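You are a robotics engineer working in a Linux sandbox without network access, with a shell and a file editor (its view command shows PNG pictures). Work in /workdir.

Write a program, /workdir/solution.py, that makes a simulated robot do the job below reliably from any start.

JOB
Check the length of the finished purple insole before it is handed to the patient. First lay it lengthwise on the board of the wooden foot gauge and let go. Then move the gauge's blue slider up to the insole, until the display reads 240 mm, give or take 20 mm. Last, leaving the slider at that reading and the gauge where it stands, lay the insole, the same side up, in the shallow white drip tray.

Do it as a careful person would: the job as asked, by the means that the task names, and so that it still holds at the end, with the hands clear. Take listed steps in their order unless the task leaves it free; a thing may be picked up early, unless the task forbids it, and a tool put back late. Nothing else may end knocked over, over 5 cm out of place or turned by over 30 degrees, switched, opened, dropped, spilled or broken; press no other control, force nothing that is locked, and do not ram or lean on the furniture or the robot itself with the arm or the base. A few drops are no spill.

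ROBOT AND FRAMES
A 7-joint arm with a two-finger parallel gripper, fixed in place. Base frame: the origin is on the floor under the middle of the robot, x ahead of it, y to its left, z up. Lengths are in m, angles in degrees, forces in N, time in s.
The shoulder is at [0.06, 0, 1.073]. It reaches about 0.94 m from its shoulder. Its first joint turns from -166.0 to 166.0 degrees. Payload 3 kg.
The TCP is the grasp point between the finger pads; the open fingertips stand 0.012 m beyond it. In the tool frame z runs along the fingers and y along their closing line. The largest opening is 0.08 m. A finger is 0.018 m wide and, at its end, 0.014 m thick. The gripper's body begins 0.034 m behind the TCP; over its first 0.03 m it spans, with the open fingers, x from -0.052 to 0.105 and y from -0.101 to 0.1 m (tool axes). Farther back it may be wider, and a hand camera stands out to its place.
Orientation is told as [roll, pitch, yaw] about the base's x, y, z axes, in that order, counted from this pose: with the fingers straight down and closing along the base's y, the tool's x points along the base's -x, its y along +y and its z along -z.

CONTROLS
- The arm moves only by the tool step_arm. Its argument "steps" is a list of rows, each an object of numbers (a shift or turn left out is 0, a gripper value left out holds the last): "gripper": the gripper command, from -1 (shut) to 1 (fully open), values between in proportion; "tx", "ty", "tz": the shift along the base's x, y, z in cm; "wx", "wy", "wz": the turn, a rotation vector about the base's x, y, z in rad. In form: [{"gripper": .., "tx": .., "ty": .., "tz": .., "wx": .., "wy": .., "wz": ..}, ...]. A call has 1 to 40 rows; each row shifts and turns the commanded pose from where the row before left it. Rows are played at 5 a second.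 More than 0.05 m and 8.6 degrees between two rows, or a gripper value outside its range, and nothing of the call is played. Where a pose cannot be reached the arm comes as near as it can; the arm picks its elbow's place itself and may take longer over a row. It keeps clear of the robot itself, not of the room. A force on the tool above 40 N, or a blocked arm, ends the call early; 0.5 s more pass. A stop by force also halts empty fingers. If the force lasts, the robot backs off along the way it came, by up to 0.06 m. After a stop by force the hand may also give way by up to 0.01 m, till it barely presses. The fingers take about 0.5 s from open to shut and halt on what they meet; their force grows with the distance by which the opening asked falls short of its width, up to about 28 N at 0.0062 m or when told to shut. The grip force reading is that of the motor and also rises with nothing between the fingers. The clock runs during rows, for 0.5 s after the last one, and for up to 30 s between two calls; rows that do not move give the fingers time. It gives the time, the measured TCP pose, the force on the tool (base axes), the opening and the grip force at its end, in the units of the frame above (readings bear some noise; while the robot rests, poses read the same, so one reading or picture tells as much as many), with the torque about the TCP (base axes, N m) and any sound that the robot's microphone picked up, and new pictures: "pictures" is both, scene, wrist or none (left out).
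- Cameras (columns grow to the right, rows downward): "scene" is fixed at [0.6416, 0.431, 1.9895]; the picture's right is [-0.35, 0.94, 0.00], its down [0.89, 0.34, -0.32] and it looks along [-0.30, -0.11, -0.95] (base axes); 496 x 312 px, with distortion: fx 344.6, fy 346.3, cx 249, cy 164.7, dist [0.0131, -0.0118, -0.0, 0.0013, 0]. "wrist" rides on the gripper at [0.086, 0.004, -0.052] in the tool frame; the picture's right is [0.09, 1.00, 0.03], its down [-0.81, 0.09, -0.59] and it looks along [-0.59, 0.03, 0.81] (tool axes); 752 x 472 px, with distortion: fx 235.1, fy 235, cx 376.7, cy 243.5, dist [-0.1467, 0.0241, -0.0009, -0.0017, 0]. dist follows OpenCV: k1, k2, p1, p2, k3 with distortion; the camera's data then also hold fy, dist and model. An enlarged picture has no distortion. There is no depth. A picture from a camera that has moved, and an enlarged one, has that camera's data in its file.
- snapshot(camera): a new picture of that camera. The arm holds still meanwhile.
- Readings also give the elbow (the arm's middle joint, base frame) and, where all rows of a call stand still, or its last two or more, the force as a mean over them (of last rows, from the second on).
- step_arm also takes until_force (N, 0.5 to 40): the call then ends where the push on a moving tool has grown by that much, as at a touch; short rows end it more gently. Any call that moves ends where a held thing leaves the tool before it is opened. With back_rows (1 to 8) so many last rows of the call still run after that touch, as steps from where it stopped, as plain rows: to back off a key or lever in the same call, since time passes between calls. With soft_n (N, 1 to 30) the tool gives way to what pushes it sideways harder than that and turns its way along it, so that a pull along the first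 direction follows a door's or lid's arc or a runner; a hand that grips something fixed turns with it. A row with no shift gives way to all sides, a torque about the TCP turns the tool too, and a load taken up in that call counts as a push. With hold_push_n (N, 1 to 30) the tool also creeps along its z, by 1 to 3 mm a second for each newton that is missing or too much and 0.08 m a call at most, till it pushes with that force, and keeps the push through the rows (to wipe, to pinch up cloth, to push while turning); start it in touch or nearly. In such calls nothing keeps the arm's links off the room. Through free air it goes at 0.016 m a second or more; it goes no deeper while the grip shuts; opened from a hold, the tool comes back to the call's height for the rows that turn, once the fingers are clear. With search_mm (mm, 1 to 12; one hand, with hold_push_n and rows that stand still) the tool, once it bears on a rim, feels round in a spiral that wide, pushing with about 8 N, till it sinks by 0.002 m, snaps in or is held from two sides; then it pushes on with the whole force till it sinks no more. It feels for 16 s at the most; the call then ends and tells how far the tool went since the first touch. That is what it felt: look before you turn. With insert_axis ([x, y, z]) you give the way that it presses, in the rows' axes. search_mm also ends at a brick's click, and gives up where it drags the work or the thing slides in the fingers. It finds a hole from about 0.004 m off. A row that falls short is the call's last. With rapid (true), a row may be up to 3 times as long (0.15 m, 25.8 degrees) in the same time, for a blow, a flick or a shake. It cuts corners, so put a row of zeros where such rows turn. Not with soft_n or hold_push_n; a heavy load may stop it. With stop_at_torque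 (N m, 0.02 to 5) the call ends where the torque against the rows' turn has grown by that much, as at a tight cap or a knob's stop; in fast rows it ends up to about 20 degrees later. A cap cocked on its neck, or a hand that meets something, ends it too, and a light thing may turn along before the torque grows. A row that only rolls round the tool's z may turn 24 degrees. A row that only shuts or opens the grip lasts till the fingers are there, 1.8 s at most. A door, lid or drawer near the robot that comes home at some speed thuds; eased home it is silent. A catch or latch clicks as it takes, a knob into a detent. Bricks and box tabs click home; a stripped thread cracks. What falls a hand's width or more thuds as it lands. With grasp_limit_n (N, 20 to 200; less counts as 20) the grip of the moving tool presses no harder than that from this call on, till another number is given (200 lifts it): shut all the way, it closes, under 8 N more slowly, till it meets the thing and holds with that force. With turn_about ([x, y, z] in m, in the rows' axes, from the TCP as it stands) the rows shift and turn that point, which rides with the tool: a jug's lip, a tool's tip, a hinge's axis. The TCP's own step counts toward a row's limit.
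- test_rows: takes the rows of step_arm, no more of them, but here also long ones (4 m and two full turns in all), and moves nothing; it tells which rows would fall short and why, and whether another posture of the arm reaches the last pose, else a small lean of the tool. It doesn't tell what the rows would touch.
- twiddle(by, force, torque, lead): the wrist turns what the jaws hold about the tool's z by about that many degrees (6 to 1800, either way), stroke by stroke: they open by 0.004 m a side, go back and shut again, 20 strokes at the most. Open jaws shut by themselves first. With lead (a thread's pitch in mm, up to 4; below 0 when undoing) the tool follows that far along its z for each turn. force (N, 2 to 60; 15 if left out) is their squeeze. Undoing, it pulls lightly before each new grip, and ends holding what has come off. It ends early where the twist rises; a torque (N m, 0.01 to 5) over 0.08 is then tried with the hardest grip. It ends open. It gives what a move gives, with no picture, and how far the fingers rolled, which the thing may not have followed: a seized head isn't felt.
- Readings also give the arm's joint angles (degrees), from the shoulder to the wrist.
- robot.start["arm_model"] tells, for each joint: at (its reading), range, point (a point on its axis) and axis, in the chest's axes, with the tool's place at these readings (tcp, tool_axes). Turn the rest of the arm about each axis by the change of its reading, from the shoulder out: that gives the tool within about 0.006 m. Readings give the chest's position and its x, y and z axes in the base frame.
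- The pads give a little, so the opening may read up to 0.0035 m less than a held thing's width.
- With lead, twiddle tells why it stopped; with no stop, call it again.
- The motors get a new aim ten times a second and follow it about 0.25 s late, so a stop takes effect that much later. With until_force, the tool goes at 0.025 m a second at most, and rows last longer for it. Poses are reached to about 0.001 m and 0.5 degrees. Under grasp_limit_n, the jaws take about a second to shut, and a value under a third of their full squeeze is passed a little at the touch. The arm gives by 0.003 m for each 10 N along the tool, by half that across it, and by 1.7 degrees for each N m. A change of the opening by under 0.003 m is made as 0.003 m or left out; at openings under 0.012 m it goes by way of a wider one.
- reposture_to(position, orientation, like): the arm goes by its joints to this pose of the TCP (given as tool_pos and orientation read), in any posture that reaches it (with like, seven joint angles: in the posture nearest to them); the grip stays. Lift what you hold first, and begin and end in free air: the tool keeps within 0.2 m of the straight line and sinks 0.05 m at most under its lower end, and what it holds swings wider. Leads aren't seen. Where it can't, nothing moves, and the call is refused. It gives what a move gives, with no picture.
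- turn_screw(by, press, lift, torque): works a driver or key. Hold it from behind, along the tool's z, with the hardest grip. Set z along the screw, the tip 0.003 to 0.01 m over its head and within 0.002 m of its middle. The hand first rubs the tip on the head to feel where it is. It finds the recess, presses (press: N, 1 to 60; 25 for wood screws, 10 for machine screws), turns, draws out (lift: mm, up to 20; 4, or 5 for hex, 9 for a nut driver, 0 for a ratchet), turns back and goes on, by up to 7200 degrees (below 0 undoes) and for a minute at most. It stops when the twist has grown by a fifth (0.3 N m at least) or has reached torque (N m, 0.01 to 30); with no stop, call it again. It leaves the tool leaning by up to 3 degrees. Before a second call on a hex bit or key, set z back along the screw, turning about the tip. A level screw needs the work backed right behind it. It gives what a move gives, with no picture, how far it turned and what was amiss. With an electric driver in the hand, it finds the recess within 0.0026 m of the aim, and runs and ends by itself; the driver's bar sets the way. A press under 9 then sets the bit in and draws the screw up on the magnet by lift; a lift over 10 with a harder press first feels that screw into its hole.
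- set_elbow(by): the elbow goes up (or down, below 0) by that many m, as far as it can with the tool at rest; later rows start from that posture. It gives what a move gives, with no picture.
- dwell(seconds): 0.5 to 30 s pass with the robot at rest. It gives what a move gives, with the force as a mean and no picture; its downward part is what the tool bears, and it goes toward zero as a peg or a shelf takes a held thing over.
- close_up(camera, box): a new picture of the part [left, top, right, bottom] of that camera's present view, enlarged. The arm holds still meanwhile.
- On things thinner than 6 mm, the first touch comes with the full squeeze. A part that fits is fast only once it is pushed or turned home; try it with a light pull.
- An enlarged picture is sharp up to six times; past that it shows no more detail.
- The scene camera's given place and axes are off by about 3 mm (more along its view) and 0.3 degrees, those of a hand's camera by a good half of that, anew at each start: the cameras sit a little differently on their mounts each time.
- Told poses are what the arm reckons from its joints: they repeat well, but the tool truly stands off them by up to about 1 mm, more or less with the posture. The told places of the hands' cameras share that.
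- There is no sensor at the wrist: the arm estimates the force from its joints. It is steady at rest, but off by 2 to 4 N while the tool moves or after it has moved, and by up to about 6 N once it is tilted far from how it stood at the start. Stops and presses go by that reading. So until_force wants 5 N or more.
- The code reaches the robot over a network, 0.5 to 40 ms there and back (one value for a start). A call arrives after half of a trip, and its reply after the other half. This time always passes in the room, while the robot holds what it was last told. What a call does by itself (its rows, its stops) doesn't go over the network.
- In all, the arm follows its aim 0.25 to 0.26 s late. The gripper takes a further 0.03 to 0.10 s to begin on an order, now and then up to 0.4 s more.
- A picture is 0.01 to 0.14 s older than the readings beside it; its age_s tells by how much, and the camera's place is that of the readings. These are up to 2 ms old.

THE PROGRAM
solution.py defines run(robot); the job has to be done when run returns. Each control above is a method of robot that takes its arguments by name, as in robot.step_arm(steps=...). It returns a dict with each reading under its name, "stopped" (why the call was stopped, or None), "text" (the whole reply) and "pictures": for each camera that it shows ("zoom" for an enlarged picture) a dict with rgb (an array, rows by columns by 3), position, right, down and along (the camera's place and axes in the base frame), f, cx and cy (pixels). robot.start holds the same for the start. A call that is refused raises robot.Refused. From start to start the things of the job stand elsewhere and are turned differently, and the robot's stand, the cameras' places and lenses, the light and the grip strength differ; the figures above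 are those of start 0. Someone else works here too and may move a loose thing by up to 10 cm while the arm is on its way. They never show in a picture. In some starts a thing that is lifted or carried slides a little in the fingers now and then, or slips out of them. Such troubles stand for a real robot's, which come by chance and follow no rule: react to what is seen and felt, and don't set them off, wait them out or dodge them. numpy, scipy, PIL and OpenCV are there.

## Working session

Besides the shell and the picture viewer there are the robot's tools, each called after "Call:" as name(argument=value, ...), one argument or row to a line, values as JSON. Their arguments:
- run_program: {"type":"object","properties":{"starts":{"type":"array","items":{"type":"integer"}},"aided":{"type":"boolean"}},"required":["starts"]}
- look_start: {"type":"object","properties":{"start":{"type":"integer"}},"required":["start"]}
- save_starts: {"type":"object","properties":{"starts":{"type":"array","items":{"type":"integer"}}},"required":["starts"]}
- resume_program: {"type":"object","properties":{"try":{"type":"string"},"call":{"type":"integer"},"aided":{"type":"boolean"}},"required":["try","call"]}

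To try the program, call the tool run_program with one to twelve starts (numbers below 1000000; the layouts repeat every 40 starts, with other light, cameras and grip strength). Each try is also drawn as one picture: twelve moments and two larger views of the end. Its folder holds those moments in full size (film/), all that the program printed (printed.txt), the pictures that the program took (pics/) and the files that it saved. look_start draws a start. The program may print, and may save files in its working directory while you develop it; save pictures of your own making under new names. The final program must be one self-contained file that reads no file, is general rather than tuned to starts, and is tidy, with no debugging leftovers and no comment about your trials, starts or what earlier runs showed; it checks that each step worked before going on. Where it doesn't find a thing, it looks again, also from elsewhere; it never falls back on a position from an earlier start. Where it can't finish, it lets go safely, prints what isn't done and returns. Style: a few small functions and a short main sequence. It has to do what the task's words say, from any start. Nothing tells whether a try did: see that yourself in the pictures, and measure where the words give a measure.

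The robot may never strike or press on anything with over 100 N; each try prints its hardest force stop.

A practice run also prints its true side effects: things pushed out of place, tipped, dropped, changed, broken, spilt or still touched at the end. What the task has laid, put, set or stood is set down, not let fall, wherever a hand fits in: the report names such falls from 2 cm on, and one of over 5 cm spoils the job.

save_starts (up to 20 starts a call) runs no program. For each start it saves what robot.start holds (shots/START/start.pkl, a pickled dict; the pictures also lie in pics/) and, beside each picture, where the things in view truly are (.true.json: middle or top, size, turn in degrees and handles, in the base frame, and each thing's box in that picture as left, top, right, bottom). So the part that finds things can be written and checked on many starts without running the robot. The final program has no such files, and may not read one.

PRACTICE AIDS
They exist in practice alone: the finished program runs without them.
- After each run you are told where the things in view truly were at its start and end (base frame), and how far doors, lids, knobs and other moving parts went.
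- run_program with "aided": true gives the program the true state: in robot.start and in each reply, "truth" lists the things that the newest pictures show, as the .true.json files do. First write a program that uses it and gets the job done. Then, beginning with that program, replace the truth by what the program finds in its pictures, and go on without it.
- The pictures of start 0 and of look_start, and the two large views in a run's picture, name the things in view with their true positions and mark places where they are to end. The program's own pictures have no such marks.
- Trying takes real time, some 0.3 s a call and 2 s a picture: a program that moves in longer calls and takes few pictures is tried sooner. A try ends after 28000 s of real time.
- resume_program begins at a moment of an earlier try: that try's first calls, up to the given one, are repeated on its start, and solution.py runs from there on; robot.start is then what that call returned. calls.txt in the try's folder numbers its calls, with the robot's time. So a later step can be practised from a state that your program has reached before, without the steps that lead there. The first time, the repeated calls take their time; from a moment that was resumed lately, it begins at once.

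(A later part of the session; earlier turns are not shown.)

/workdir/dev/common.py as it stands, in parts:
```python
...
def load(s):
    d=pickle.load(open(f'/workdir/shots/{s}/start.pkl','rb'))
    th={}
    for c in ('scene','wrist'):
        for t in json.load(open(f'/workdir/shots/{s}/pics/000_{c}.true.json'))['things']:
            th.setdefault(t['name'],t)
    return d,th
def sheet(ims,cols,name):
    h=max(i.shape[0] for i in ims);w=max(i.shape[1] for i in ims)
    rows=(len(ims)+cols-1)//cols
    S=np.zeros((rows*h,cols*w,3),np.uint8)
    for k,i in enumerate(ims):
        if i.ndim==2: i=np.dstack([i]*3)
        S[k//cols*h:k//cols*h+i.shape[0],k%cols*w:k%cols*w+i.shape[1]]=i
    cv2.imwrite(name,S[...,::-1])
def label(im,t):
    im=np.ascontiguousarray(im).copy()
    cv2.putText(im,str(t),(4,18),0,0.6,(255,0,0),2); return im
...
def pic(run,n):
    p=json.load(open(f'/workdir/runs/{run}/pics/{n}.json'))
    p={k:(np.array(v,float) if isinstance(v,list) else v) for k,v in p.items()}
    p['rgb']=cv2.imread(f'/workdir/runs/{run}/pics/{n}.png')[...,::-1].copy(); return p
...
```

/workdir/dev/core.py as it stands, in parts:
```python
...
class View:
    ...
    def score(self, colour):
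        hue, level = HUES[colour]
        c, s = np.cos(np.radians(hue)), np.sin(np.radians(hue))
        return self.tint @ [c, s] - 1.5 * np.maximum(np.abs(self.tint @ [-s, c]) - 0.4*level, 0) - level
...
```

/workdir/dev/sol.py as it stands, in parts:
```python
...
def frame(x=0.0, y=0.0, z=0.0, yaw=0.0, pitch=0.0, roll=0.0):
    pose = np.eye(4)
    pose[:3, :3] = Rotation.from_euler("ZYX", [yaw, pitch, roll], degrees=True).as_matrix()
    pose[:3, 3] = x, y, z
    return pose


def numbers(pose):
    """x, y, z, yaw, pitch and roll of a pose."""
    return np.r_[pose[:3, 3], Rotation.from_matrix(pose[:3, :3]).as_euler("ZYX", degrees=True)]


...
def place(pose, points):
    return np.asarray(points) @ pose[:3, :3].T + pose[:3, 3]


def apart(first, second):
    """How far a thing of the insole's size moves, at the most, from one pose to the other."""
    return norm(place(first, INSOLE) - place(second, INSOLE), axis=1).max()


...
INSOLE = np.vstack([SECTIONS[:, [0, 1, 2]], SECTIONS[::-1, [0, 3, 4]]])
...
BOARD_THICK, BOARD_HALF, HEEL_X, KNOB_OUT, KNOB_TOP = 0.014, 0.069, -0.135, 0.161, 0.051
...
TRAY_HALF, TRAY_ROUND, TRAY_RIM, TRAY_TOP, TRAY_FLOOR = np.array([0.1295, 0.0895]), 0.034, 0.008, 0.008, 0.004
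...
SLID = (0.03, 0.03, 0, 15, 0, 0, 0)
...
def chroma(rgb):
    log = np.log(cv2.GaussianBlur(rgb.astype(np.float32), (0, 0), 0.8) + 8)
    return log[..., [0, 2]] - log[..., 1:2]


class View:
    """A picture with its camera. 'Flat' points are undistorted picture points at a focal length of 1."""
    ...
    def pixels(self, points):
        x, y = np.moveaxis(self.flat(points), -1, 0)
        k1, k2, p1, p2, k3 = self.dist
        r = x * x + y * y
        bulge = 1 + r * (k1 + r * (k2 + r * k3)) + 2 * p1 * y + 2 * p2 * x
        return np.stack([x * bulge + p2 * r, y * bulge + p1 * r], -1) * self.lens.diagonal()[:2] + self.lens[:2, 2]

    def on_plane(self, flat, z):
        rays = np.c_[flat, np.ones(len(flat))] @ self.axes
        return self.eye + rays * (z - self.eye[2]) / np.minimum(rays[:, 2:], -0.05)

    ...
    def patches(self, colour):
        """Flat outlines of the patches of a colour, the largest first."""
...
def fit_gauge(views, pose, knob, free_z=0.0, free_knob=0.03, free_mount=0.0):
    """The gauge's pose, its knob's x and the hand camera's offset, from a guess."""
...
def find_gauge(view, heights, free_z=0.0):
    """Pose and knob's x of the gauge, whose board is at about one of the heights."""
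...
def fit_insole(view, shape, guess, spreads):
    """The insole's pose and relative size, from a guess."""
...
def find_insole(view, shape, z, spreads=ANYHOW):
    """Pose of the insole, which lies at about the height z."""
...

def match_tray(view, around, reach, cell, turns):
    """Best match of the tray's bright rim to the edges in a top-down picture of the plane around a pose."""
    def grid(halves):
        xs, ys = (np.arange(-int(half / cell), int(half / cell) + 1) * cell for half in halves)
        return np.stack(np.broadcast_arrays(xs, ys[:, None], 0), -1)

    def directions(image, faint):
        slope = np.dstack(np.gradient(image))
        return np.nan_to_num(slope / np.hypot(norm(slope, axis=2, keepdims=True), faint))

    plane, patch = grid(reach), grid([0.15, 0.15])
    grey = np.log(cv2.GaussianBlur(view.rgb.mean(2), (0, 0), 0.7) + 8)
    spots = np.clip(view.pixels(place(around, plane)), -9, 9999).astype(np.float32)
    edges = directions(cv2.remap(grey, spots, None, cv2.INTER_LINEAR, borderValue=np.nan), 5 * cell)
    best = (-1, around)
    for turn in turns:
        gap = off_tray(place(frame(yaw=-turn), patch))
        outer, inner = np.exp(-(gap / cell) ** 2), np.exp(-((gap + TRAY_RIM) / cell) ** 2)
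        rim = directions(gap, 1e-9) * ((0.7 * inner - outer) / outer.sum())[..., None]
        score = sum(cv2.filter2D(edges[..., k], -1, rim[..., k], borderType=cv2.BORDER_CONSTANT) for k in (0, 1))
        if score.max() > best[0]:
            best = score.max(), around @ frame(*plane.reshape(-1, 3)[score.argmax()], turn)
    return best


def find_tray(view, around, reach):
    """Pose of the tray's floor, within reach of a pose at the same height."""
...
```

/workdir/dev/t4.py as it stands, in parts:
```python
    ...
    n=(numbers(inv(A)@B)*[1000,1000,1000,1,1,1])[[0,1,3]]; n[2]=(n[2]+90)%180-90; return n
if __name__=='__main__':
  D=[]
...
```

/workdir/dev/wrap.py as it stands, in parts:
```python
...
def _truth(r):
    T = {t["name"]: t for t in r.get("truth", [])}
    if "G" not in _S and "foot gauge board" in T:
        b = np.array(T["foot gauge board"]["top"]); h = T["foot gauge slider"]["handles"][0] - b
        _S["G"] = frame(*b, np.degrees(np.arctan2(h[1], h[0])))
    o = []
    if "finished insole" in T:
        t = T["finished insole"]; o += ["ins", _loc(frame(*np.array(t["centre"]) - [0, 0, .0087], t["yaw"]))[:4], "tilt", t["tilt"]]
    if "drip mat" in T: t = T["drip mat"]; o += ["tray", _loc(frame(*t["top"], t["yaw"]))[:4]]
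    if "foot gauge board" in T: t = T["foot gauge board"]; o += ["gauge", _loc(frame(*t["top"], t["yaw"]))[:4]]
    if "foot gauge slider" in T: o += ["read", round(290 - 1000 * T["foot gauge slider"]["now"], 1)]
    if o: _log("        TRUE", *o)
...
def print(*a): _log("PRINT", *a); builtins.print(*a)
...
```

View /tmp/m.png

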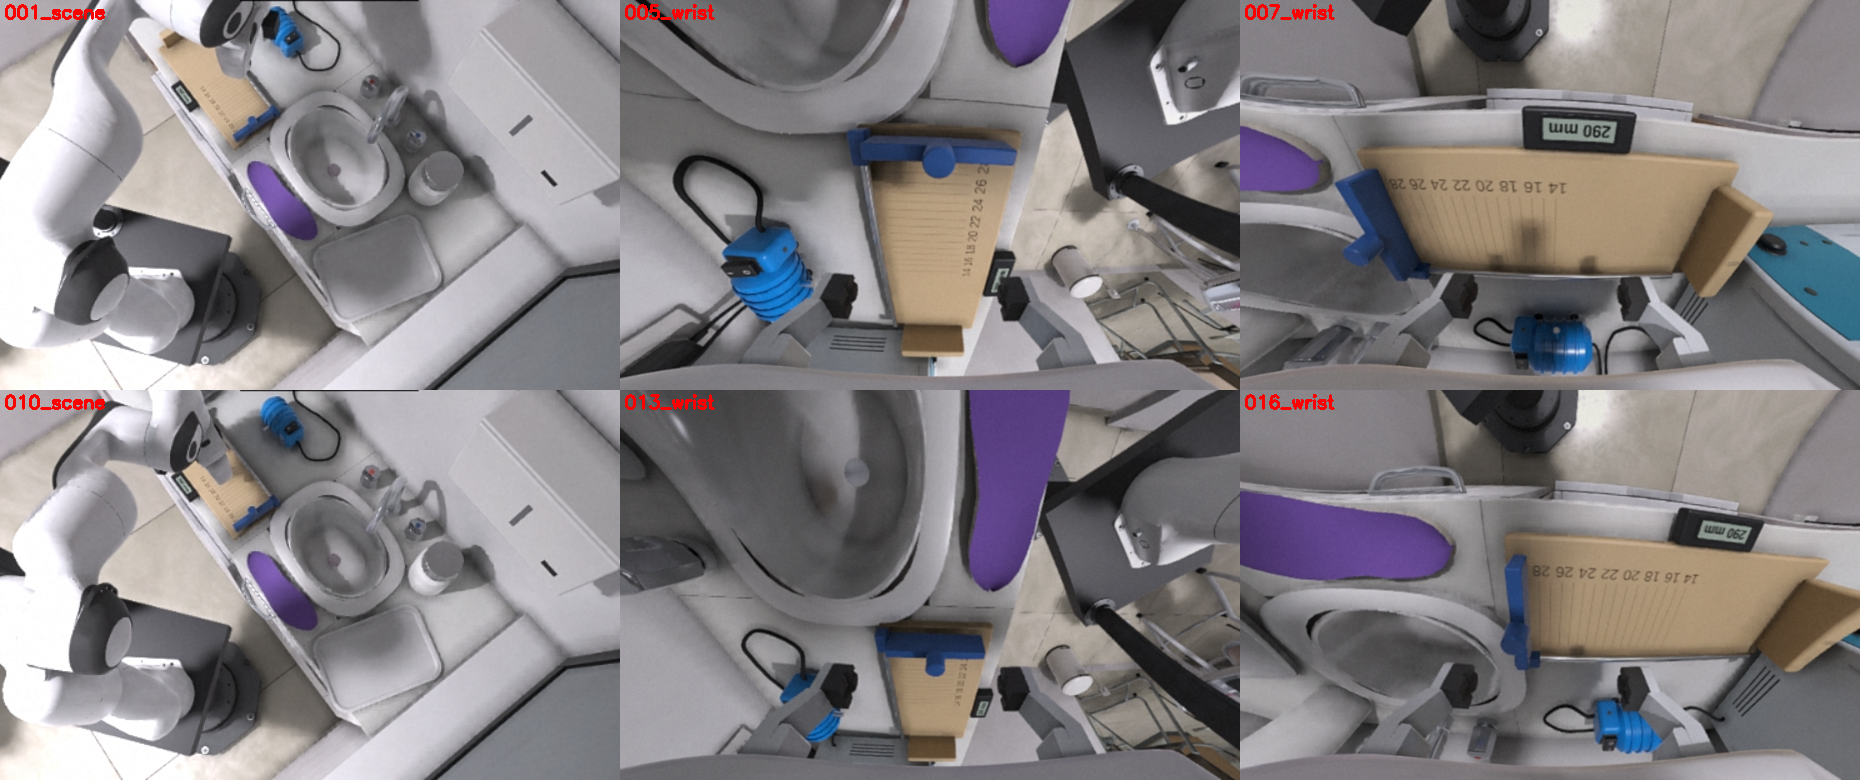

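```bash
cd /workdir/dev && cat > /tmp/t2.py <<'E'
import sys,glob,os,re; sys.path.insert(0,'/workdir/dev')
from common import *
import sol; from sol import *
from multiprocessing import Pool
np.set_printoptions(precision=1,suppress=True,linewidth=200)
Z={218303:.95,379264:.952,411164:.944,260779:.945,706878:.949,888540:.942,820234:.943,268511:.941,238181:.951,905289:.95,258134:.948,502395:.939}
def one(R):
    fs=[os.path.basename(f)[:-4] for f in sorted(glob.glob(f'/workdir/runs/{R}/pics/*.png'))]
    cast={c:np.median(chroma(pic(R,'000_'+c)['rgb']),axis=(0,1)) for c in('scene','wrist')}
    V=lambda n,fix=np.eye(4): View(pic(R,n),cast['wrist' if 'wrist' in n else 'scene'],fix)
    if R.startswith('019'): G=find_gauge(V(fs[-1]),[Z[int(R[9:])]])[0]
    else: G=pickle.load(open(f'/workdir/runs/{R}/log.pkl','rb'))['gauge']
    rough,knob=find_gauge(V('000_scene'),(0.8,0.9,1.0,1.1),0.1)
    zoom=V([f for f in fs if 'zoom' in f][0])
    W=G@frame(0.45,0.05,TRAY_FLOOR-BOARD_THICK)
    t0=find_tray(V('000_scene'),W,(0.45,0.3))
    ws=[f for f in fs if 'wrist' in f and (lambda q:q[0]>0.45 and q[2]>0.17)(place(inv(G),pic(R,f)['position']))]
    tw=find_tray(V(ws[0]),t0,(0.25,0.21))
    o=[f"{R} rough dz {1000*(rough-G)[2,3]:.0f} nofix {1000*apart(find_tray(V('000_scene'),tw,(0.25,0.21)),tw):.0f}"]
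    for st,fz in ((rough,0.1),(G,0)):
        sh,r,_,_=fit_gauge([zoom],st,KNOB_OUT-1e-4,free_z=fz,free_knob=0)
        ts=find_tray(V('000_scene',G@inv(r)),tw,(0.25,0.21))
        o.append(f"| {sh:.2f} dz {1000*(r-G)[2,3]:.0f} tray {1000*apart(ts,tw):.1f} {1000*min(apart(ts,tw),apart(ts@frame(yaw=180),tw)):.1f}")
    return ' '.join(o)
def safe(R):
    try: return one(R)
    except Exception as e: return f'{R} {e!r}'
Rs=[os.path.basename(d) for d in sorted(glob.glob('/workdir/runs/01[29]_*'))]
print('\n'.join(Pool(4).map(safe,Rs)))
E
python /tmp/t2.py
```

```text
012_start16 rough dz 16 nofix 9 | 0.89 dz -2 tray 5.7 5.7 | 0.89 dz 0 tray 6.4 6.4
012_start19 rough dz 22 nofix 14 | 0.91 dz 5 tray 7.8 7.8 | 0.89 dz 0 tray 5.7 5.7
012_start20 rough dz 3 nofix 3 | 0.89 dz 5 tray 9.6 9.6 | 0.87 dz 0 tray 8.8 8.8
012_start21 rough dz -1 nofix 6 | 0.83 dz 3 tray 6.9 6.9 | 0.82 dz 0 tray 5.5 5.5
012_start22 rough dz 20 nofix 11 | 0.90 dz 6 tray 8.2 8.2 | 0.86 dz 0 tray 7.5 7.5
012_start24 rough dz -9 nofix 115 | 0.87 dz -3 tray 114.8 114.8 | 0.86 dz 0 tray 123.2 123.2
012_start25 rough dz 9 nofix 16 | 0.90 dz 10 tray 9.1 9.1 | 0.82 dz 0 tray 8.8 8.8
012_start26 rough dz 6 nofix 13 | 0.85 dz 8 tray 10.8 10.8 | 0.86 dz 0 tray 9.5 9.5
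012_start27 rough dz 4 nofix 6 | 0.89 dz 4 tray 7.1 7.1 | 0.88 dz 0 tray 5.1 5.1
012_start28 rough dz -3 nofix 16 | 0.88 dz 2 tray 6.7 6.7 | 0.88 dz 0 tray 5.8 5.8
012_start29 rough dz 7 nofix 9 | 0.89 dz -1 tray 8.2 8.2 | 0.89 dz 0 tray 7.3 7.3
012_start30 rough dz 25 nofix 7 | 0.89 dz 7 tray 7.2 7.2 | 0.86 dz 0 tray 7.3 7.3
019_start218303 rough dz -2 nofix 8 | 0.81 dz 3 tray 6.9 6.9 | 0.83 dz 0 tray 6.0 6.0
019_start238181 rough dz 9 nofix 9 | 0.87 dz 2 tray 8.8 8.8 | 0.86 dz 0 tray 7.8 7.8
019_start258134 rough dz -0 nofix 8 | 0.90 dz -1 tray 6.6 6.6 | 0.90 dz 0 tray 6.6 6.6
019_start260779 rough dz -63 nofix 9 | 0.69 dz 3 tray 6.8 6.8 | 0.68 dz 0 tray 6.1 6.1
019_start268511 rough dz -3 nofix 13 | 0.90 dz 1 tray 12.8 12.8 | 0.90 dz 0 tray 12.8 12.8
019_start379264 rough dz 2 nofix 27 | 0.86 dz 2 tray 27.5 27.5 | 0.85 dz 0 tray 27.3 27.3
019_start411164 rough dz 3 nofix 11 | 0.89 dz 6 tray 8.1 8.1 | 0.86 dz 0 tray 7.3 7.3
019_start502395 Trouble('the gauge is not seen')
019_start706878 rough dz 16 nofix 13 | 0.92 dz 13 tray 247.4 14.9 | 0.82 dz 0 tray 6.7 6.7
019_start820234 rough dz -1 nofix 13 | 0.87 dz -1 tray 5.4 5.4 | 0.87 dz 0 tray 5.4 5.4
019_start888540 rough dz 4 nofix 21 | 0.87 dz -2 tray 30.0 30.0 | 0.87 dz 0 tray 30.1 30.1
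019_start905289 rough dz 21 nofix 8 | 0.89 dz 2 tray 8.0 8.0 | 0.89 dz 0 tray 7.4 7.4
```

```bash
cd /workdir/dev && python - <<'E'
s=open('/tmp/t2.py').read()
s=s.replace("rough,knob=find_gauge(V('000_scene'),(0.8,0.9,1.0,1.1),0.1)","rough,knob=find_gauge(V('001_scene'),(0.8,0.9,1.0,1.1),0.1); S=[f for f in fs if 'scene' in f][-1]")
s=s.replace("V('000_scene'","V(S").replace("ws[0]","ws[-1]")
s=s.replace("{1000*min(apart(ts,tw),apart(ts@frame(yaw=180),tw)):.1f}","{(numbers(inv(G)@ts)-numbers(inv(G)@tw))[[0,1,3]]*[1000,1000,1]}")
open('/tmp/t2.py','w').write(s)
E
python /tmp/t2.py; ./lg 012_start26 | grep -A3 ">> follow" | tail -4;  ./lg 012_start26 | grep "match_tray\|tray \[" | tail -4
```

```text
012_start16 rough dz 17 nofix 5 | 0.89 dz -2 tray 8.7 [-6.  -5.   0.5] | 0.89 dz 0 tray 8.6 [-7. -5.  0.]
012_start19 rough dz 22 nofix 15 | 0.91 dz 5 tray 9.5 [-8.2 -2.7  0.5] | 0.89 dz 0 tray 7.9 [-6.2 -3.3  0.5]
012_start20 rough dz 2 nofix 3 | 0.89 dz 5 tray 9.6 [-4.  -8.   0.5] | 0.87 dz 0 tray 8.8 [-2.  -8.   0.5]
012_start21 rough dz -1 nofix 6 | 0.83 dz 3 tray 7.8 [-5.2 -2.7  1. ] | 0.82 dz 0 tray 6.0 [-3.2 -2.8  1. ]
012_start22 rough dz 21 nofix 11 | 0.90 dz 6 tray 9.5 [-3.7 -7.2  1. ] | 0.86 dz 0 tray 8.4 [-1.7 -7.1  1. ]
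012_start24 rough dz -9 nofix 6 | 0.87 dz -3 tray 7.4 [-2.6 -6.2  0.5] | 0.86 dz 0 tray 8.0 [-3.6 -6.3  0.5]
012_start25 rough dz 9 nofix 16 | 0.90 dz 10 tray 9.1 [-2.9 -8.   0.5] | 0.82 dz 0 tray 8.8 [ 0.1 -8.   1. ]
012_start26 rough dz 6 nofix 13 | 0.85 dz 8 tray 11.7 [ -5.9 -10.1   0. ] | 0.86 dz 0 tray 9.5 [-2.9 -9.   0. ]
012_start27 rough dz 4 nofix 6 | 0.89 dz 4 tray 6.3 [-5.8 -2.6  0. ] | 0.88 dz 0 tray 5.0 [-3.7 -3.4  0. ]
012_start28 rough dz -3 nofix 17 | 0.88 dz 2 tray 6.3 [-5.   2.   0.5] | 0.88 dz 0 tray 5.4 [-4.   2.   0.5]
012_start29 rough dz 7 nofix 9 | 0.89 dz -1 tray 8.2 [-3.1 -6.9  0.5] | 0.89 dz 0 tray 8.2 [-3.1 -6.9  0.5]
012_start30 rough dz 25 nofix 7 | 0.89 dz 7 tray 11.0 [-5.  -9.   0.5] | 0.86 dz 0 tray 8.8 [-2.  -8.   0.5]
019_start218303 rough dz -2 nofix 8 | 0.81 dz 3 tray 5.5 [-3.8 -2.3  0.5] | 0.83 dz 0 tray 3.7 [-1.8 -2.2  0.5]
019_start238181 rough dz 10 nofix 9 | 0.87 dz 2 tray 8.8 [-2.5 -7.9  0.5] | 0.86 dz 0 tray 7.8 [-2.4 -6.9  0.5]
019_start258134 rough dz 13 nofix 9 | 0.90 dz -1 tray 8.2 [-3.  -7.   0.5] | 0.90 dz 0 tray 8.2 [-3.  -7.   0.5]
019_start260779 rough dz -64 nofix 10 | 0.69 dz 3 tray 7.1 [-2.9 -6.4  0. ] | 0.68 dz 0 tray 7.0 [-2.  -6.7  0. ]
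019_start268511 rough dz -3 nofix 5 | 0.90 dz 1 tray 5.1 [ 2.  -4.   0.5] | 0.90 dz 0 tray 5.1 [ 2.  -4.   0.5]
019_start379264 rough dz 2 nofix 25 | 0.86 dz 2 tray 24.7 [ -2.1 -24.2  -0.5] | 0.85 dz 0 tray 25.3 [ -2.  -25.2   0. ]
019_start411164 rough dz 3 nofix 13 | 0.89 dz 6 tray 10.3 [-5.9 -8.4  0. ] | 0.86 dz 0 tray 8.5 [-3.8 -7.6  0. ]
019_start502395 Trouble('the gauge is not seen')
019_start706878 Trouble('the tray is not seen')
019_start820234 rough dz -1 nofix 14 | 0.87 dz -1 tray 7.3 [-2.9 -6.7  0. ] | 0.87 dz 0 tray 7.6 [-3.9 -6.5  0. ]
019_start888540 rough dz 2 nofix 16 | 0.87 dz -2 tray 8.1 [-3. -6.  1.] | 0.87 dz 0 tray 8.8 [-4. -6.  1.]
019_start905289 rough dz 20 nofix 7 | 0.89 dz 2 tray 6.6 [-2.7 -5.2  0.5] | 0.89 dz 0 tray 6.0 [-1.7 -5.1  0.5]
>> follow
 #142 snapshot
 TRUE ins [-3.3 28.7 62.3 18.2] tilt 4 tray [612.3 50.2 -10. 90.2] gauge [ 0.9 2.1 0. -0.8] read 239.4
 == match_tray 0.74 [608.9 43.7 -6.4 90.4 0. 0. ]
 == match_tray 0.81 [611.9 52.7 -6.4 90.4 0. 0. ]
 == match_tray 1.06 [611.9 50.7 -6.4 89.9 0. 0. ]
 TRUE ins [608.1 50.6 -10.7 -65.8] tilt 0 tray [612.4 51.6 -10. 90.2] gauge [ 0.9 2.1 0. -0.8] read 239.4
 TRUE ins [608.1 50.6 -10.7 -65.8] tilt 0 tray [612.4 51.6 -10. 90.2] gauge [ 0.9 2.1 0. -0.8] read 239.4
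```

```bash
cd /workdir/dev && cat > /tmp/t3.py <<'E'
import sys,glob,os,re; sys.path.insert(0,'/workdir/dev')
from common import *
import sol; from sol import *
np.set_printoptions(precision=3,suppress=True,linewidth=200)
Z={379264:.952,706878:.949,502395:.939}
ims=[]
for s,z in Z.items():
    R=f'019_start{s}'; print(R)
    fs=[os.path.basename(f)[:-4] for f in sorted(glob.glob(f'/workdir/runs/{R}/pics/*.png'))]
    cast={c:np.median(chroma(pic(R,'000_'+c)['rgb']),axis=(0,1)) for c in('scene','wrist')}
    V=lambda n,fix=np.eye(4): View(pic(R,n),cast['wrist' if 'wrist' in n else 'scene'],fix)
    G,k=find_gauge(V(fs[-1]),[z]); print(' G',numbers(G)[:4],fit_gauge([V(fs[-1])],G,k)[0])
    G1,k=find_gauge(V(fs[5]),[z]); print(' G1',fs[5],numbers(G1)[:4],fit_gauge([V(fs[5])],G1,k)[0])
    for n in fs[2:4]:
        sh,r,_,_=fit_gauge([V(n)],G,KNOB_OUT-1e-4,free_z=0.1,free_knob=0); print(' ',n,sh,numbers(r)[:4])
    S=[f for f in fs if 'scene' in f][-1]
    W=G@frame(0.45,0.05,TRAY_FLOOR-BOARD_THICK)
    for n in ('001_scene',[f for f in fs if 'scene' in f][-2],S):
        sc,t=match_tray(V(n),W@frame(z=.004),(0.45,0.3),0.003,range(0,180,3)); sc2,t2=match_tray(V(n),t,(0.15,0.11),0.001,np.arange(-3,3.1,.5)); print('  tray',n,sc,sc2,numbers(t2)[:4])
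    for n in (fs[2],fs[3],S):
        v=V(n); im=v.rgb.copy()
        for c,col in (('wood',(255,0,0)),('blue',(0,255,0))):
            for p in v.patches(c):
                for x,y in v.pixels(v.on_plane(p,z)).round().astype(int): cv2.circle(im,(x,y),0,col)
        ims.append(label(cv2.resize(im,(620,390)),n))
sheet(ims,3,'/tmp/m.png')
E
python /tmp/t3.py
```

```text
019_start379264
 G [  0.165   0.605   0.952 -38.848] 0.5691974771423003
 G1 007_wrist [  0.173   0.598   0.952 -38.515] 0.6671878461320963
  001_scene 0.9242045034823949 [  0.17    0.601   0.951 -38.977]
  002_zoom 0.8625202042308858 [  0.172   0.601   0.954 -38.915]
  tray 001_scene 0.8172471029855599 1.1148763190452575 [ 0.669  0.225  0.946 55.152]
  tray 095_scene 0.7960129709408548 1.0779420592601854 [ 0.669  0.226  0.946 55.152]
  tray 112_scene 0.7780605299437261 1.0407210581089237 [ 0.669  0.226  0.946 55.152]
019_start706878
 G [  0.265   0.589   0.949 -43.937] 0.6224601180553498
 G1 007_wrist [  0.267   0.587   0.949 -43.874] 0.725018604405888
  001_scene 0.9482673126584077 [  0.264   0.594   0.963 -44.844]
  002_zoom 0.921845920739066 [  0.266   0.593   0.962 -44.504]
  tray 001_scene 0.5904908294357389 0.8508670914365224 [ 0.733  0.186  0.943 48.063]
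  tray 094_scene 0.5414677386602134 0.7815119115627296 [ 0.733  0.186  0.943 48.063]
  tray 113_scene 0.5246971719648605 0.6842539134161919 [  0.277   0.557   0.943 -44.937]
019_start502395Traceback (most recent call last):
  File "/tmp/t3.py", line 12, in <module>
    G,k=find_gauge(V(fs[-1]),[z]); print(' G',numbers(G)[:4],fit_gauge([V(fs[-1])],G,k)[0])
        ~~~~~~~~~~^^^^^^^^^^^^^^^
  File "/workdir/dev/sol.py", line 229, in find_gauge
    raise Trouble("the gauge is not seen")
sol.Trouble: the gauge is not seen
```

View /tmp/m.png

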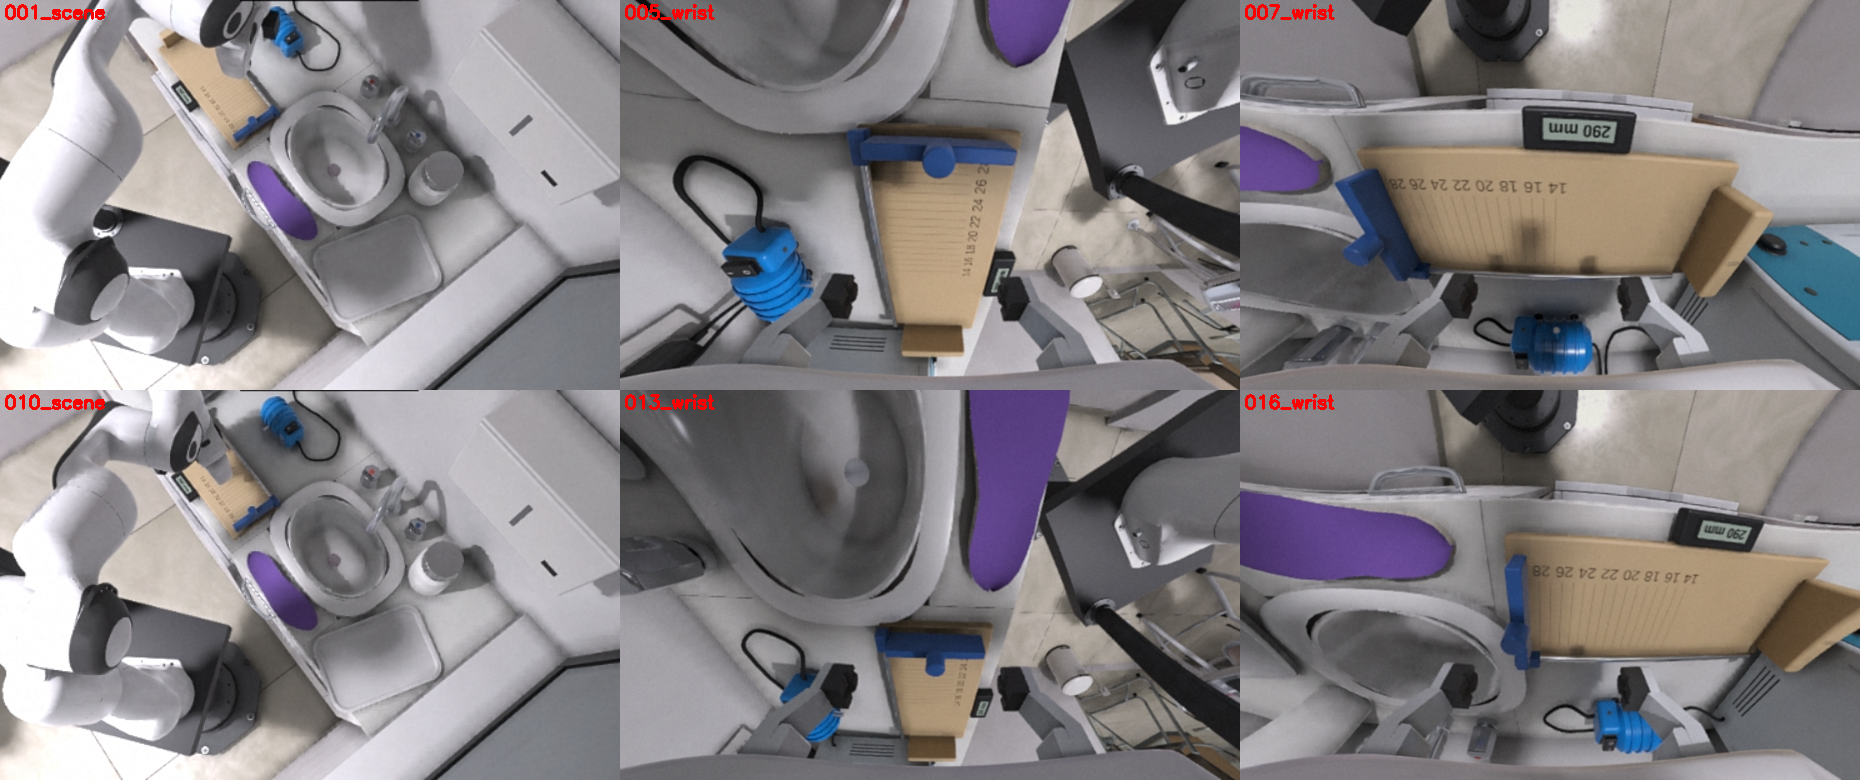

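Call:
save_starts(
  starts=[40,41,42,43,44,45,46,47,48,49,50,51,52,53,54,55,56,57,58,59],
)

```text
shots/40: start.pkl, pics/000_scene.true.json, pics/000_wrist.true.json
shots/41: start.pkl, pics/000_scene.true.json, pics/000_wrist.true.json
shots/42: start.pkl, pics/000_scene.true.json, pics/000_wrist.true.json
shots/43: start.pkl, pics/000_scene.true.json, pics/000_wrist.true.json
shots/44: start.pkl, pics/000_scene.true.json, pics/000_wrist.true.json
shots/45: start.pkl, pics/000_scene.true.json, pics/000_wrist.true.json
shots/46: start.pkl, pics/000_scene.true.json, pics/000_wrist.true.json
shots/47: start.pkl, pics/000_scene.true.json, pics/000_wrist.true.json
shots/48: start.pkl, pics/000_scene.true.json, pics/000_wrist.true.json
shots/49: start.pkl, pics/000_scene.true.json, pics/000_wrist.true.json
shots/50: start.pkl, pics/000_scene.true.json, pics/000_wrist.true.json
shots/51: start.pkl, pics/000_scene.true.json, pics/000_wrist.true.json
shots/52: start.pkl, pics/000_scene.true.json, pics/000_wrist.true.json
shots/53: start.pkl, pics/000_scene.true.json, pics/000_wrist.true.json
shots/54: start.pkl, pics/000_scene.true.json, pics/000_wrist.true.json
shots/55: start.pkl, pics/000_scene.true.json, pics/000_wrist.true.json
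shots/56: start.pkl, pics/000_scene.true.json, pics/000_wrist.true.json
shots/57: start.pkl, pics/000_scene.true.json, pics/000_wrist.true.json
shots/58: start.pkl, pics/000_scene.true.json, pics/000_wrist.true.json
shots/59: start.pkl, pics/000_scene.true.json, pics/000_wrist.true.json
```

Call:
save_starts(
  starts=[60,61,62,63,64,65,66,67,68,69,70,71,72,73,74,75,76,77,78,79],
)

```text
shots/60: start.pkl, pics/000_scene.true.json, pics/000_wrist.true.json
shots/61: start.pkl, pics/000_scene.true.json, pics/000_wrist.true.json
shots/62: start.pkl, pics/000_scene.true.json, pics/000_wrist.true.json
shots/63: start.pkl, pics/000_scene.true.json, pics/000_wrist.true.json
shots/64: start.pkl, pics/000_scene.true.json, pics/000_wrist.true.json
shots/65: start.pkl, pics/000_scene.true.json, pics/000_wrist.true.json
shots/66: start.pkl, pics/000_scene.true.json, pics/000_wrist.true.json
shots/67: start.pkl, pics/000_scene.true.json, pics/000_wrist.true.json
shots/68: start.pkl, pics/000_scene.true.json, pics/000_wrist.true.json
shots/69: start.pkl, pics/000_scene.true.json, pics/000_wrist.true.json
shots/70: start.pkl, pics/000_scene.true.json, pics/000_wrist.true.json
shots/71: start.pkl, pics/000_scene.true.json, pics/000_wrist.true.json
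shots/72: start.pkl, pics/000_scene.true.json, pics/000_wrist.true.json
shots/73: start.pkl, pics/000_scene.true.json, pics/000_wrist.true.json
shots/74: start.pkl, pics/000_scene.true.json, pics/000_wrist.true.json
shots/75: start.pkl, pics/000_scene.true.json, pics/000_wrist.true.json
shots/76: start.pkl, pics/000_scene.true.json, pics/000_wrist.true.json
shots/77: start.pkl, pics/000_scene.true.json, pics/000_wrist.true.json
shots/78: start.pkl, pics/000_scene.true.json, pics/000_wrist.true.json
shots/79: start.pkl, pics/000_scene.true.json, pics/000_wrist.true.json
```

Call:
save_starts(
  starts=[80,81,82,83,84,85,86,87,88,89,90,91,92,93,94,95,96,97,98,99],
)

```text
shots/80: start.pkl, pics/000_scene.true.json, pics/000_wrist.true.json
shots/81: start.pkl, pics/000_scene.true.json, pics/000_wrist.true.json
shots/82: start.pkl, pics/000_scene.true.json, pics/000_wrist.true.json
shots/83: start.pkl, pics/000_scene.true.json, pics/000_wrist.true.json
shots/84: start.pkl, pics/000_scene.true.json, pics/000_wrist.true.json
shots/85: start.pkl, pics/000_scene.true.json, pics/000_wrist.true.json
shots/86: start.pkl, pics/000_scene.true.json, pics/000_wrist.true.json
shots/87: start.pkl, pics/000_scene.true.json, pics/000_wrist.true.json
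shots/88: start.pkl, pics/000_scene.true.json, pics/000_wrist.true.json
shots/89: start.pkl, pics/000_scene.true.json, pics/000_wrist.true.json
shots/90: start.pkl, pics/000_scene.true.json, pics/000_wrist.true.json
shots/91: start.pkl, pics/000_scene.true.json, pics/000_wrist.true.json
shots/92: start.pkl, pics/000_scene.true.json, pics/000_wrist.true.json
shots/93: start.pkl, pics/000_scene.true.json, pics/000_wrist.true.json
shots/94: start.pkl, pics/000_scene.true.json, pics/000_wrist.true.json
shots/95: start.pkl, pics/000_scene.true.json, pics/000_wrist.true.json
shots/96: start.pkl, pics/000_scene.true.json, pics/000_wrist.true.json
shots/97: start.pkl, pics/000_scene.true.json, pics/000_wrist.true.json
shots/98: start.pkl, pics/000_scene.true.json, pics/000_wrist.true.json
shots/99: start.pkl, pics/000_scene.true.json, pics/000_wrist.true.json
```

Call:
save_starts(
  starts=[100,101,102,103,104,105,106,107,108,109,110,111,112,113,114,115,116,117,118,119],
)

```text
shots/100: start.pkl, pics/000_scene.true.json, pics/000_wrist.true.json
shots/101: start.pkl, pics/000_scene.true.json, pics/000_wrist.true.json
shots/102: start.pkl, pics/000_scene.true.json, pics/000_wrist.true.json
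shots/103: start.pkl, pics/000_scene.true.json, pics/000_wrist.true.json
shots/104: start.pkl, pics/000_scene.true.json, pics/000_wrist.true.json
shots/105: start.pkl, pics/000_scene.true.json, pics/000_wrist.true.json
shots/106: start.pkl, pics/000_scene.true.json, pics/000_wrist.true.json
shots/107: start.pkl, pics/000_scene.true.json, pics/000_wrist.true.json
shots/108: start.pkl, pics/000_scene.true.json, pics/000_wrist.true.json
shots/109: start.pkl, pics/000_scene.true.json, pics/000_wrist.true.json
shots/110: start.pkl, pics/000_scene.true.json, pics/000_wrist.true.json
shots/111: start.pkl, pics/000_scene.true.json, pics/000_wrist.true.json
shots/112: start.pkl, pics/000_scene.true.json, pics/000_wrist.true.json
shots/113: start.pkl, pics/000_scene.true.json, pics/000_wrist.true.json
shots/114: start.pkl, pics/000_scene.true.json, pics/000_wrist.true.json
shots/115: start.pkl, pics/000_scene.true.json, pics/000_wrist.true.json
shots/116: start.pkl, pics/000_scene.true.json, pics/000_wrist.true.json
shots/117: start.pkl, pics/000_scene.true.json, pics/000_wrist.true.json
shots/118: start.pkl, pics/000_scene.true.json, pics/000_wrist.true.json
shots/119: start.pkl, pics/000_scene.true.json, pics/000_wrist.true.json
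```

```bash
cd /workdir/dev && cat > chk.py <<'E'
import sys,glob,os,inspect; sys.path.insert(0,'/workdir/dev')
from common import *
import sol; from sol import *
from multiprocessing import Pool
np.set_printoptions(precision=2,suppress=True,linewidth=200)
src=inspect.getsource(sol.match_tray).replace("def match_tray(view, around, reach, cell, turns)","def other(view, around, reach, cell, turns, T)").replace("        if score.max() > best[0]:","        score[norm((place(around,plane)-T)[...,:2],axis=2)<0.035]=-1\n        if score.max() > best[0]:")
exec(src,vars(sol))
def one(s):
    d,th=load(s); p=d['pictures']['scene']
    v=View(p,np.median(chroma(p['rgb']),axis=(0,1)),np.eye(4))
    b=np.array(th['foot gauge board']['top']); h=np.array(th['foot gauge slider']['handles'][0])-b
    G=frame(*b,np.degrees(np.arctan2(h[1],h[0])))
    o={'s':s}
    try:
        r,k=find_gauge(v,(0.8,0.9,1.0,1.1),0.1); o['g']=np.r_[numbers(inv(G)@r)[:4]*[1000,1000,1000,1],fit_gauge([v],r,k,0.1)[0]]
    except Trouble: o['g']=None
    t=th['finished insole']
    try:
        r=find_insole(v,INSOLE,b[2]-BOARD_THICK,SLID); o['i']=np.r_[1000*norm(r[:2,3]-t['centre'][:2]),fit_insole(v,INSOLE,r,SLID)[0]]
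    except Trouble: o['i']=None
    if 'drip mat' in th:
        T=np.array(th['drip mat']['top']); W=G@frame(0.45,0.05,TRAY_TOP-BOARD_THICK)
        a,ta=match_tray(v,frame(*T[:2],W[2,3],numbers(G)[3]),(0.17,0.19),0.003,range(0,180,3)); a2,ta=match_tray(v,ta,(0.15,0.11),0.001,np.arange(-3,3.1,.5))
        c,tc=sol.other(v,W,(0.45,0.3),0.003,range(0,180,3),T); c2,_=match_tray(v,tc,(0.15,0.11),0.001,np.arange(-3,3.1,.5))
        o['t']=np.r_[a,a2,1000*norm(ta[:2,3]-T[:2]),c,c2,numbers(inv(G)@tc)[:2]]
    else: o['t']=None
    return o
if __name__=='__main__':
    cv2.setNumThreads(1)
    O=Pool(os.cpu_count()).map(one,range(120))
    for k in 'git': print(k,'none:',[o['s'] for o in O if o[k] is None])
    for k,key in (('g',lambda x:-abs(x[:3]).max()),('i',lambda x:x[1]),('t',lambda x:x[0]-x[3]),('t',lambda x:-x[2])):
        print(k)
        for o in sorted([o for o in O if o[k] is not None],key=lambda o:key(o[k]))[:7]: print('  ',o['s'],o[k])
E
time OMP_NUM_THREADS=1 python chk.py; grep -h "== survey mount" ../runs/012*/log.txt | cut -c1-60
```

```text
g none: [31]
i none: [31, 40, 86]
t none: []
g
   70 [100.55  -6.35  -0.07   0.47   0.79]
   44 [ 75.73  -3.58 -26.69   2.2    0.84]
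   65 [23.82  4.42 43.1  -0.73  0.95]
   119 [20.13 -9.04 33.45 -0.04  0.95]
   7 [12.12 -0.77 31.01 -0.27  0.94]
   118 [21.72 10.7  27.51 -0.52  0.95]
   5 [12.08 -3.51 27.17 -0.43  0.95]
i
   10 [3.85 0.83]
   111 [2.98 0.84]
   50 [5.08 0.85]
   106 [5.08 0.89]
   52 [7.53 0.9 ]
   88 [3.1  0.93]
   94 [7.97 0.94]
t
   92 [ 0.31  0.41 59.46  0.48  0.52  0.2  -0.17]
   84 [ 0.57  0.78  2.83  0.66  0.84  0.08 -0.02]
   64 [0.39 0.57 5.47 0.44 0.61 0.51 0.24]
   24 [0.4  0.66 9.   0.43 0.5  0.37 0.08]
   65 [ 0.4   0.65  6.    0.43  0.58  0.37 -0.21]
   103 [0.44 0.62 6.22 0.43 0.5  0.12 0.04]
   0 [ 0.55  0.75  3.7   0.53  0.59  0.33 -0.06]
t
   92 [ 0.31  0.41 59.46  0.48  0.52  0.2  -0.17]
   57 [ 0.5   0.56 33.96  0.47  0.53  0.56 -0.02]
   28 [ 0.81  1.03 16.12  0.52  0.54  0.3  -0.09]
   63 [ 0.71  0.89 15.87  0.48  0.42  0.82  0.16]
   105 [ 0.88  1.21 13.86  0.49  0.55  0.41  0.08]
   107 [ 0.71  0.91 13.53  0.45  0.52  0.55  0.22]
   75 [ 0.89  1.11 13.42  0.45  0.54  0.56 -0.  ]
     == survey mount [1.5 3.  0.7] [ 0.7 -0.2 -0.5 -0.3  0. 
     == survey mount [-1.3  3.6  2.1] [ 0.2 -0.7 -0.2  0.   
     == survey mount [-3.5  1.1  5. ] [ 1.  -0.7 -0.3  0.1  
     == survey mount [-2.7  2.9  0.4] [ 0.3 -0.2 -0.8  0.   
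     == survey mount [-0.2 -0.2 -2.1] [-0.8  0.2  0.  -0.4  
     == survey mount [-0.7  2.3  1.7] [-1.2 -0.3 -1.9 -0.3  
     == survey mount [-4.7 -0.4  1.7] [-0.2  0.2  0.3  0.1  
     == survey mount [-0.6  4.5 -0.9] [ 0.1  0.6 -0.4 -0.1  
     == survey mount [-0.2  2.4  2.4] [ 0.2  0.1 -0.2  0.1  
     == survey mount [-0.4  2.1  0.8] [-0.1 -0.1 -0.9  0.2  
     == survey mount [-0.9  0.3  4.4] [-0.8 -0.1 -0.1 -0.1  
     == survey mount [-0.1  2.1  0.1] [-1.6 -1.1 -0.3 -0.1  
real	2m31.954s
user	4m38.628s
sys	0m14.518s
```

```bash
cd /workdir/dev && python - <<'E'
from common import *
sheet([label(load(s)[0]['pictures']['scene']['rgb'],s) for s in (92,84,64,57,24,65,103,70,44)],3,'/tmp/m.png')
E
cat > chw.py <<'E'
import sys,glob,os,inspect; sys.path.insert(0,'/workdir/dev')
from chk import *
def one(R):
    d=pickle.load(open(f'/workdir/runs/{R}/log.pkl','rb')); G=d['gauge']
    fs=[os.path.basename(f)[:-4] for f in sorted(glob.glob(f'/workdir/runs/{R}/pics/*.png'))][2:]
    cast={c:np.median(chroma(pic(R,'000_'+c)['rgb']),axis=(0,1)) for c in('scene','wrist')}
    T=np.array(load(int(R[9:])%40)[1]['drip mat']['top'])
    W=G@frame(0.45,0.05,TRAY_TOP-BOARD_THICK)
    out=[]; seen=set()
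    for f,(n,name,tr,pos,ori,stack,_) in zip(fs,d['calls']):
        kind='scene' if 'scene' in f and 'locate_tray' in stack else ('at%d'%('at0' in seen)) if 'wrist' in f and 'locate_tray' in stack else 'ins' if 'wrist' in f and stack[-1]=='locate_insole' else None
        if kind is None or kind in seen: continue
        seen.add(kind)
        fix=d['fix'] if kind=='scene' else frame(*frame(*pos,*ori[::-1])[:3,:3]@d['mount'])
        v=View(pic(R,f),cast['scene' if kind=='scene' else 'wrist'],fix)
        a,ta=match_tray(v,frame(*T[:2],W[2,3],numbers(G)[3]),(0.17,0.19),0.003,range(0,180,3)); a2,ta=match_tray(v,ta,(0.15,0.11),0.001,np.arange(-3,3.1,.5))
        c,tc=sol.other(v,W,(0.45,0.3),0.003,range(0,180,3),T); c2,_=match_tray(v,tc,(0.15,0.11),0.001,np.arange(-3,3.1,.5))
        out.append((kind,R,np.r_[a,a2,1000*norm(ta[:2,3]-T[:2]),c,c2,numbers(inv(G)@tc)[:2]]))
    return out
if __name__=='__main__':
    cv2.setNumThreads(1)
    Rs={int(os.path.basename(d)[9:]):os.path.basename(d) for d in sorted(glob.glob('/workdir/runs/00[89]_*')+glob.glob('/workdir/runs/01[23]_*'))}
    O=sum(Pool(2).map(one,Rs.values()),[])
    for k in ('scene','ins','at0','at1'):
        A=np.array([o[2] for o in O if o[0]==k]); print(k,len(A),'\n',np.percentile(A[:,:5],[0,10,50,90,100],axis=0).T)
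E
time OMP_NUM_THREADS=1 python chw.py
```

```text
scene 28 
 [[ 0.48  0.69  0.86  0.97  1.  ]
 [ 0.63  0.92  1.1   1.23  1.29]
 [ 2.    4.7   6.01  8.2  10.3 ]
 [ 0.39  0.41  0.46  0.5   0.53]
 [ 0.43  0.49  0.56  0.85  0.96]]
ins 31 
 [[ 0.4   0.46  0.65  0.77  0.93]
 [ 0.57  0.62  0.81  0.96  1.1 ]
 [ 0.    1.41  4.24  8.95 11.42]
 [ 0.38  0.38  0.43  0.47  0.58]
 [ 0.42  0.44  0.51  0.86  0.89]]
at0 28 
 [[0.48 0.69 0.82 0.95 1.11]
 [0.8  0.98 1.14 1.24 1.29]
 [0.   0.7  1.   2.01 2.11]
 [0.39 0.4  0.44 0.55 0.58]
 [0.48 0.54 0.88 1.01 1.1 ]]
at1 28 
 [[ 0.49  0.66  0.82  0.95  1.13]
 [ 0.7   0.94  1.12  1.25  1.29]
 [ 0.    0.    1.26  3.38 15.3 ]
 [ 0.36  0.38  0.43  0.52  0.54]
 [ 0.43  0.46  0.89  1.04  1.09]]
real	1m25.317s
user	2m36.622s
sys	0m2.643s
```

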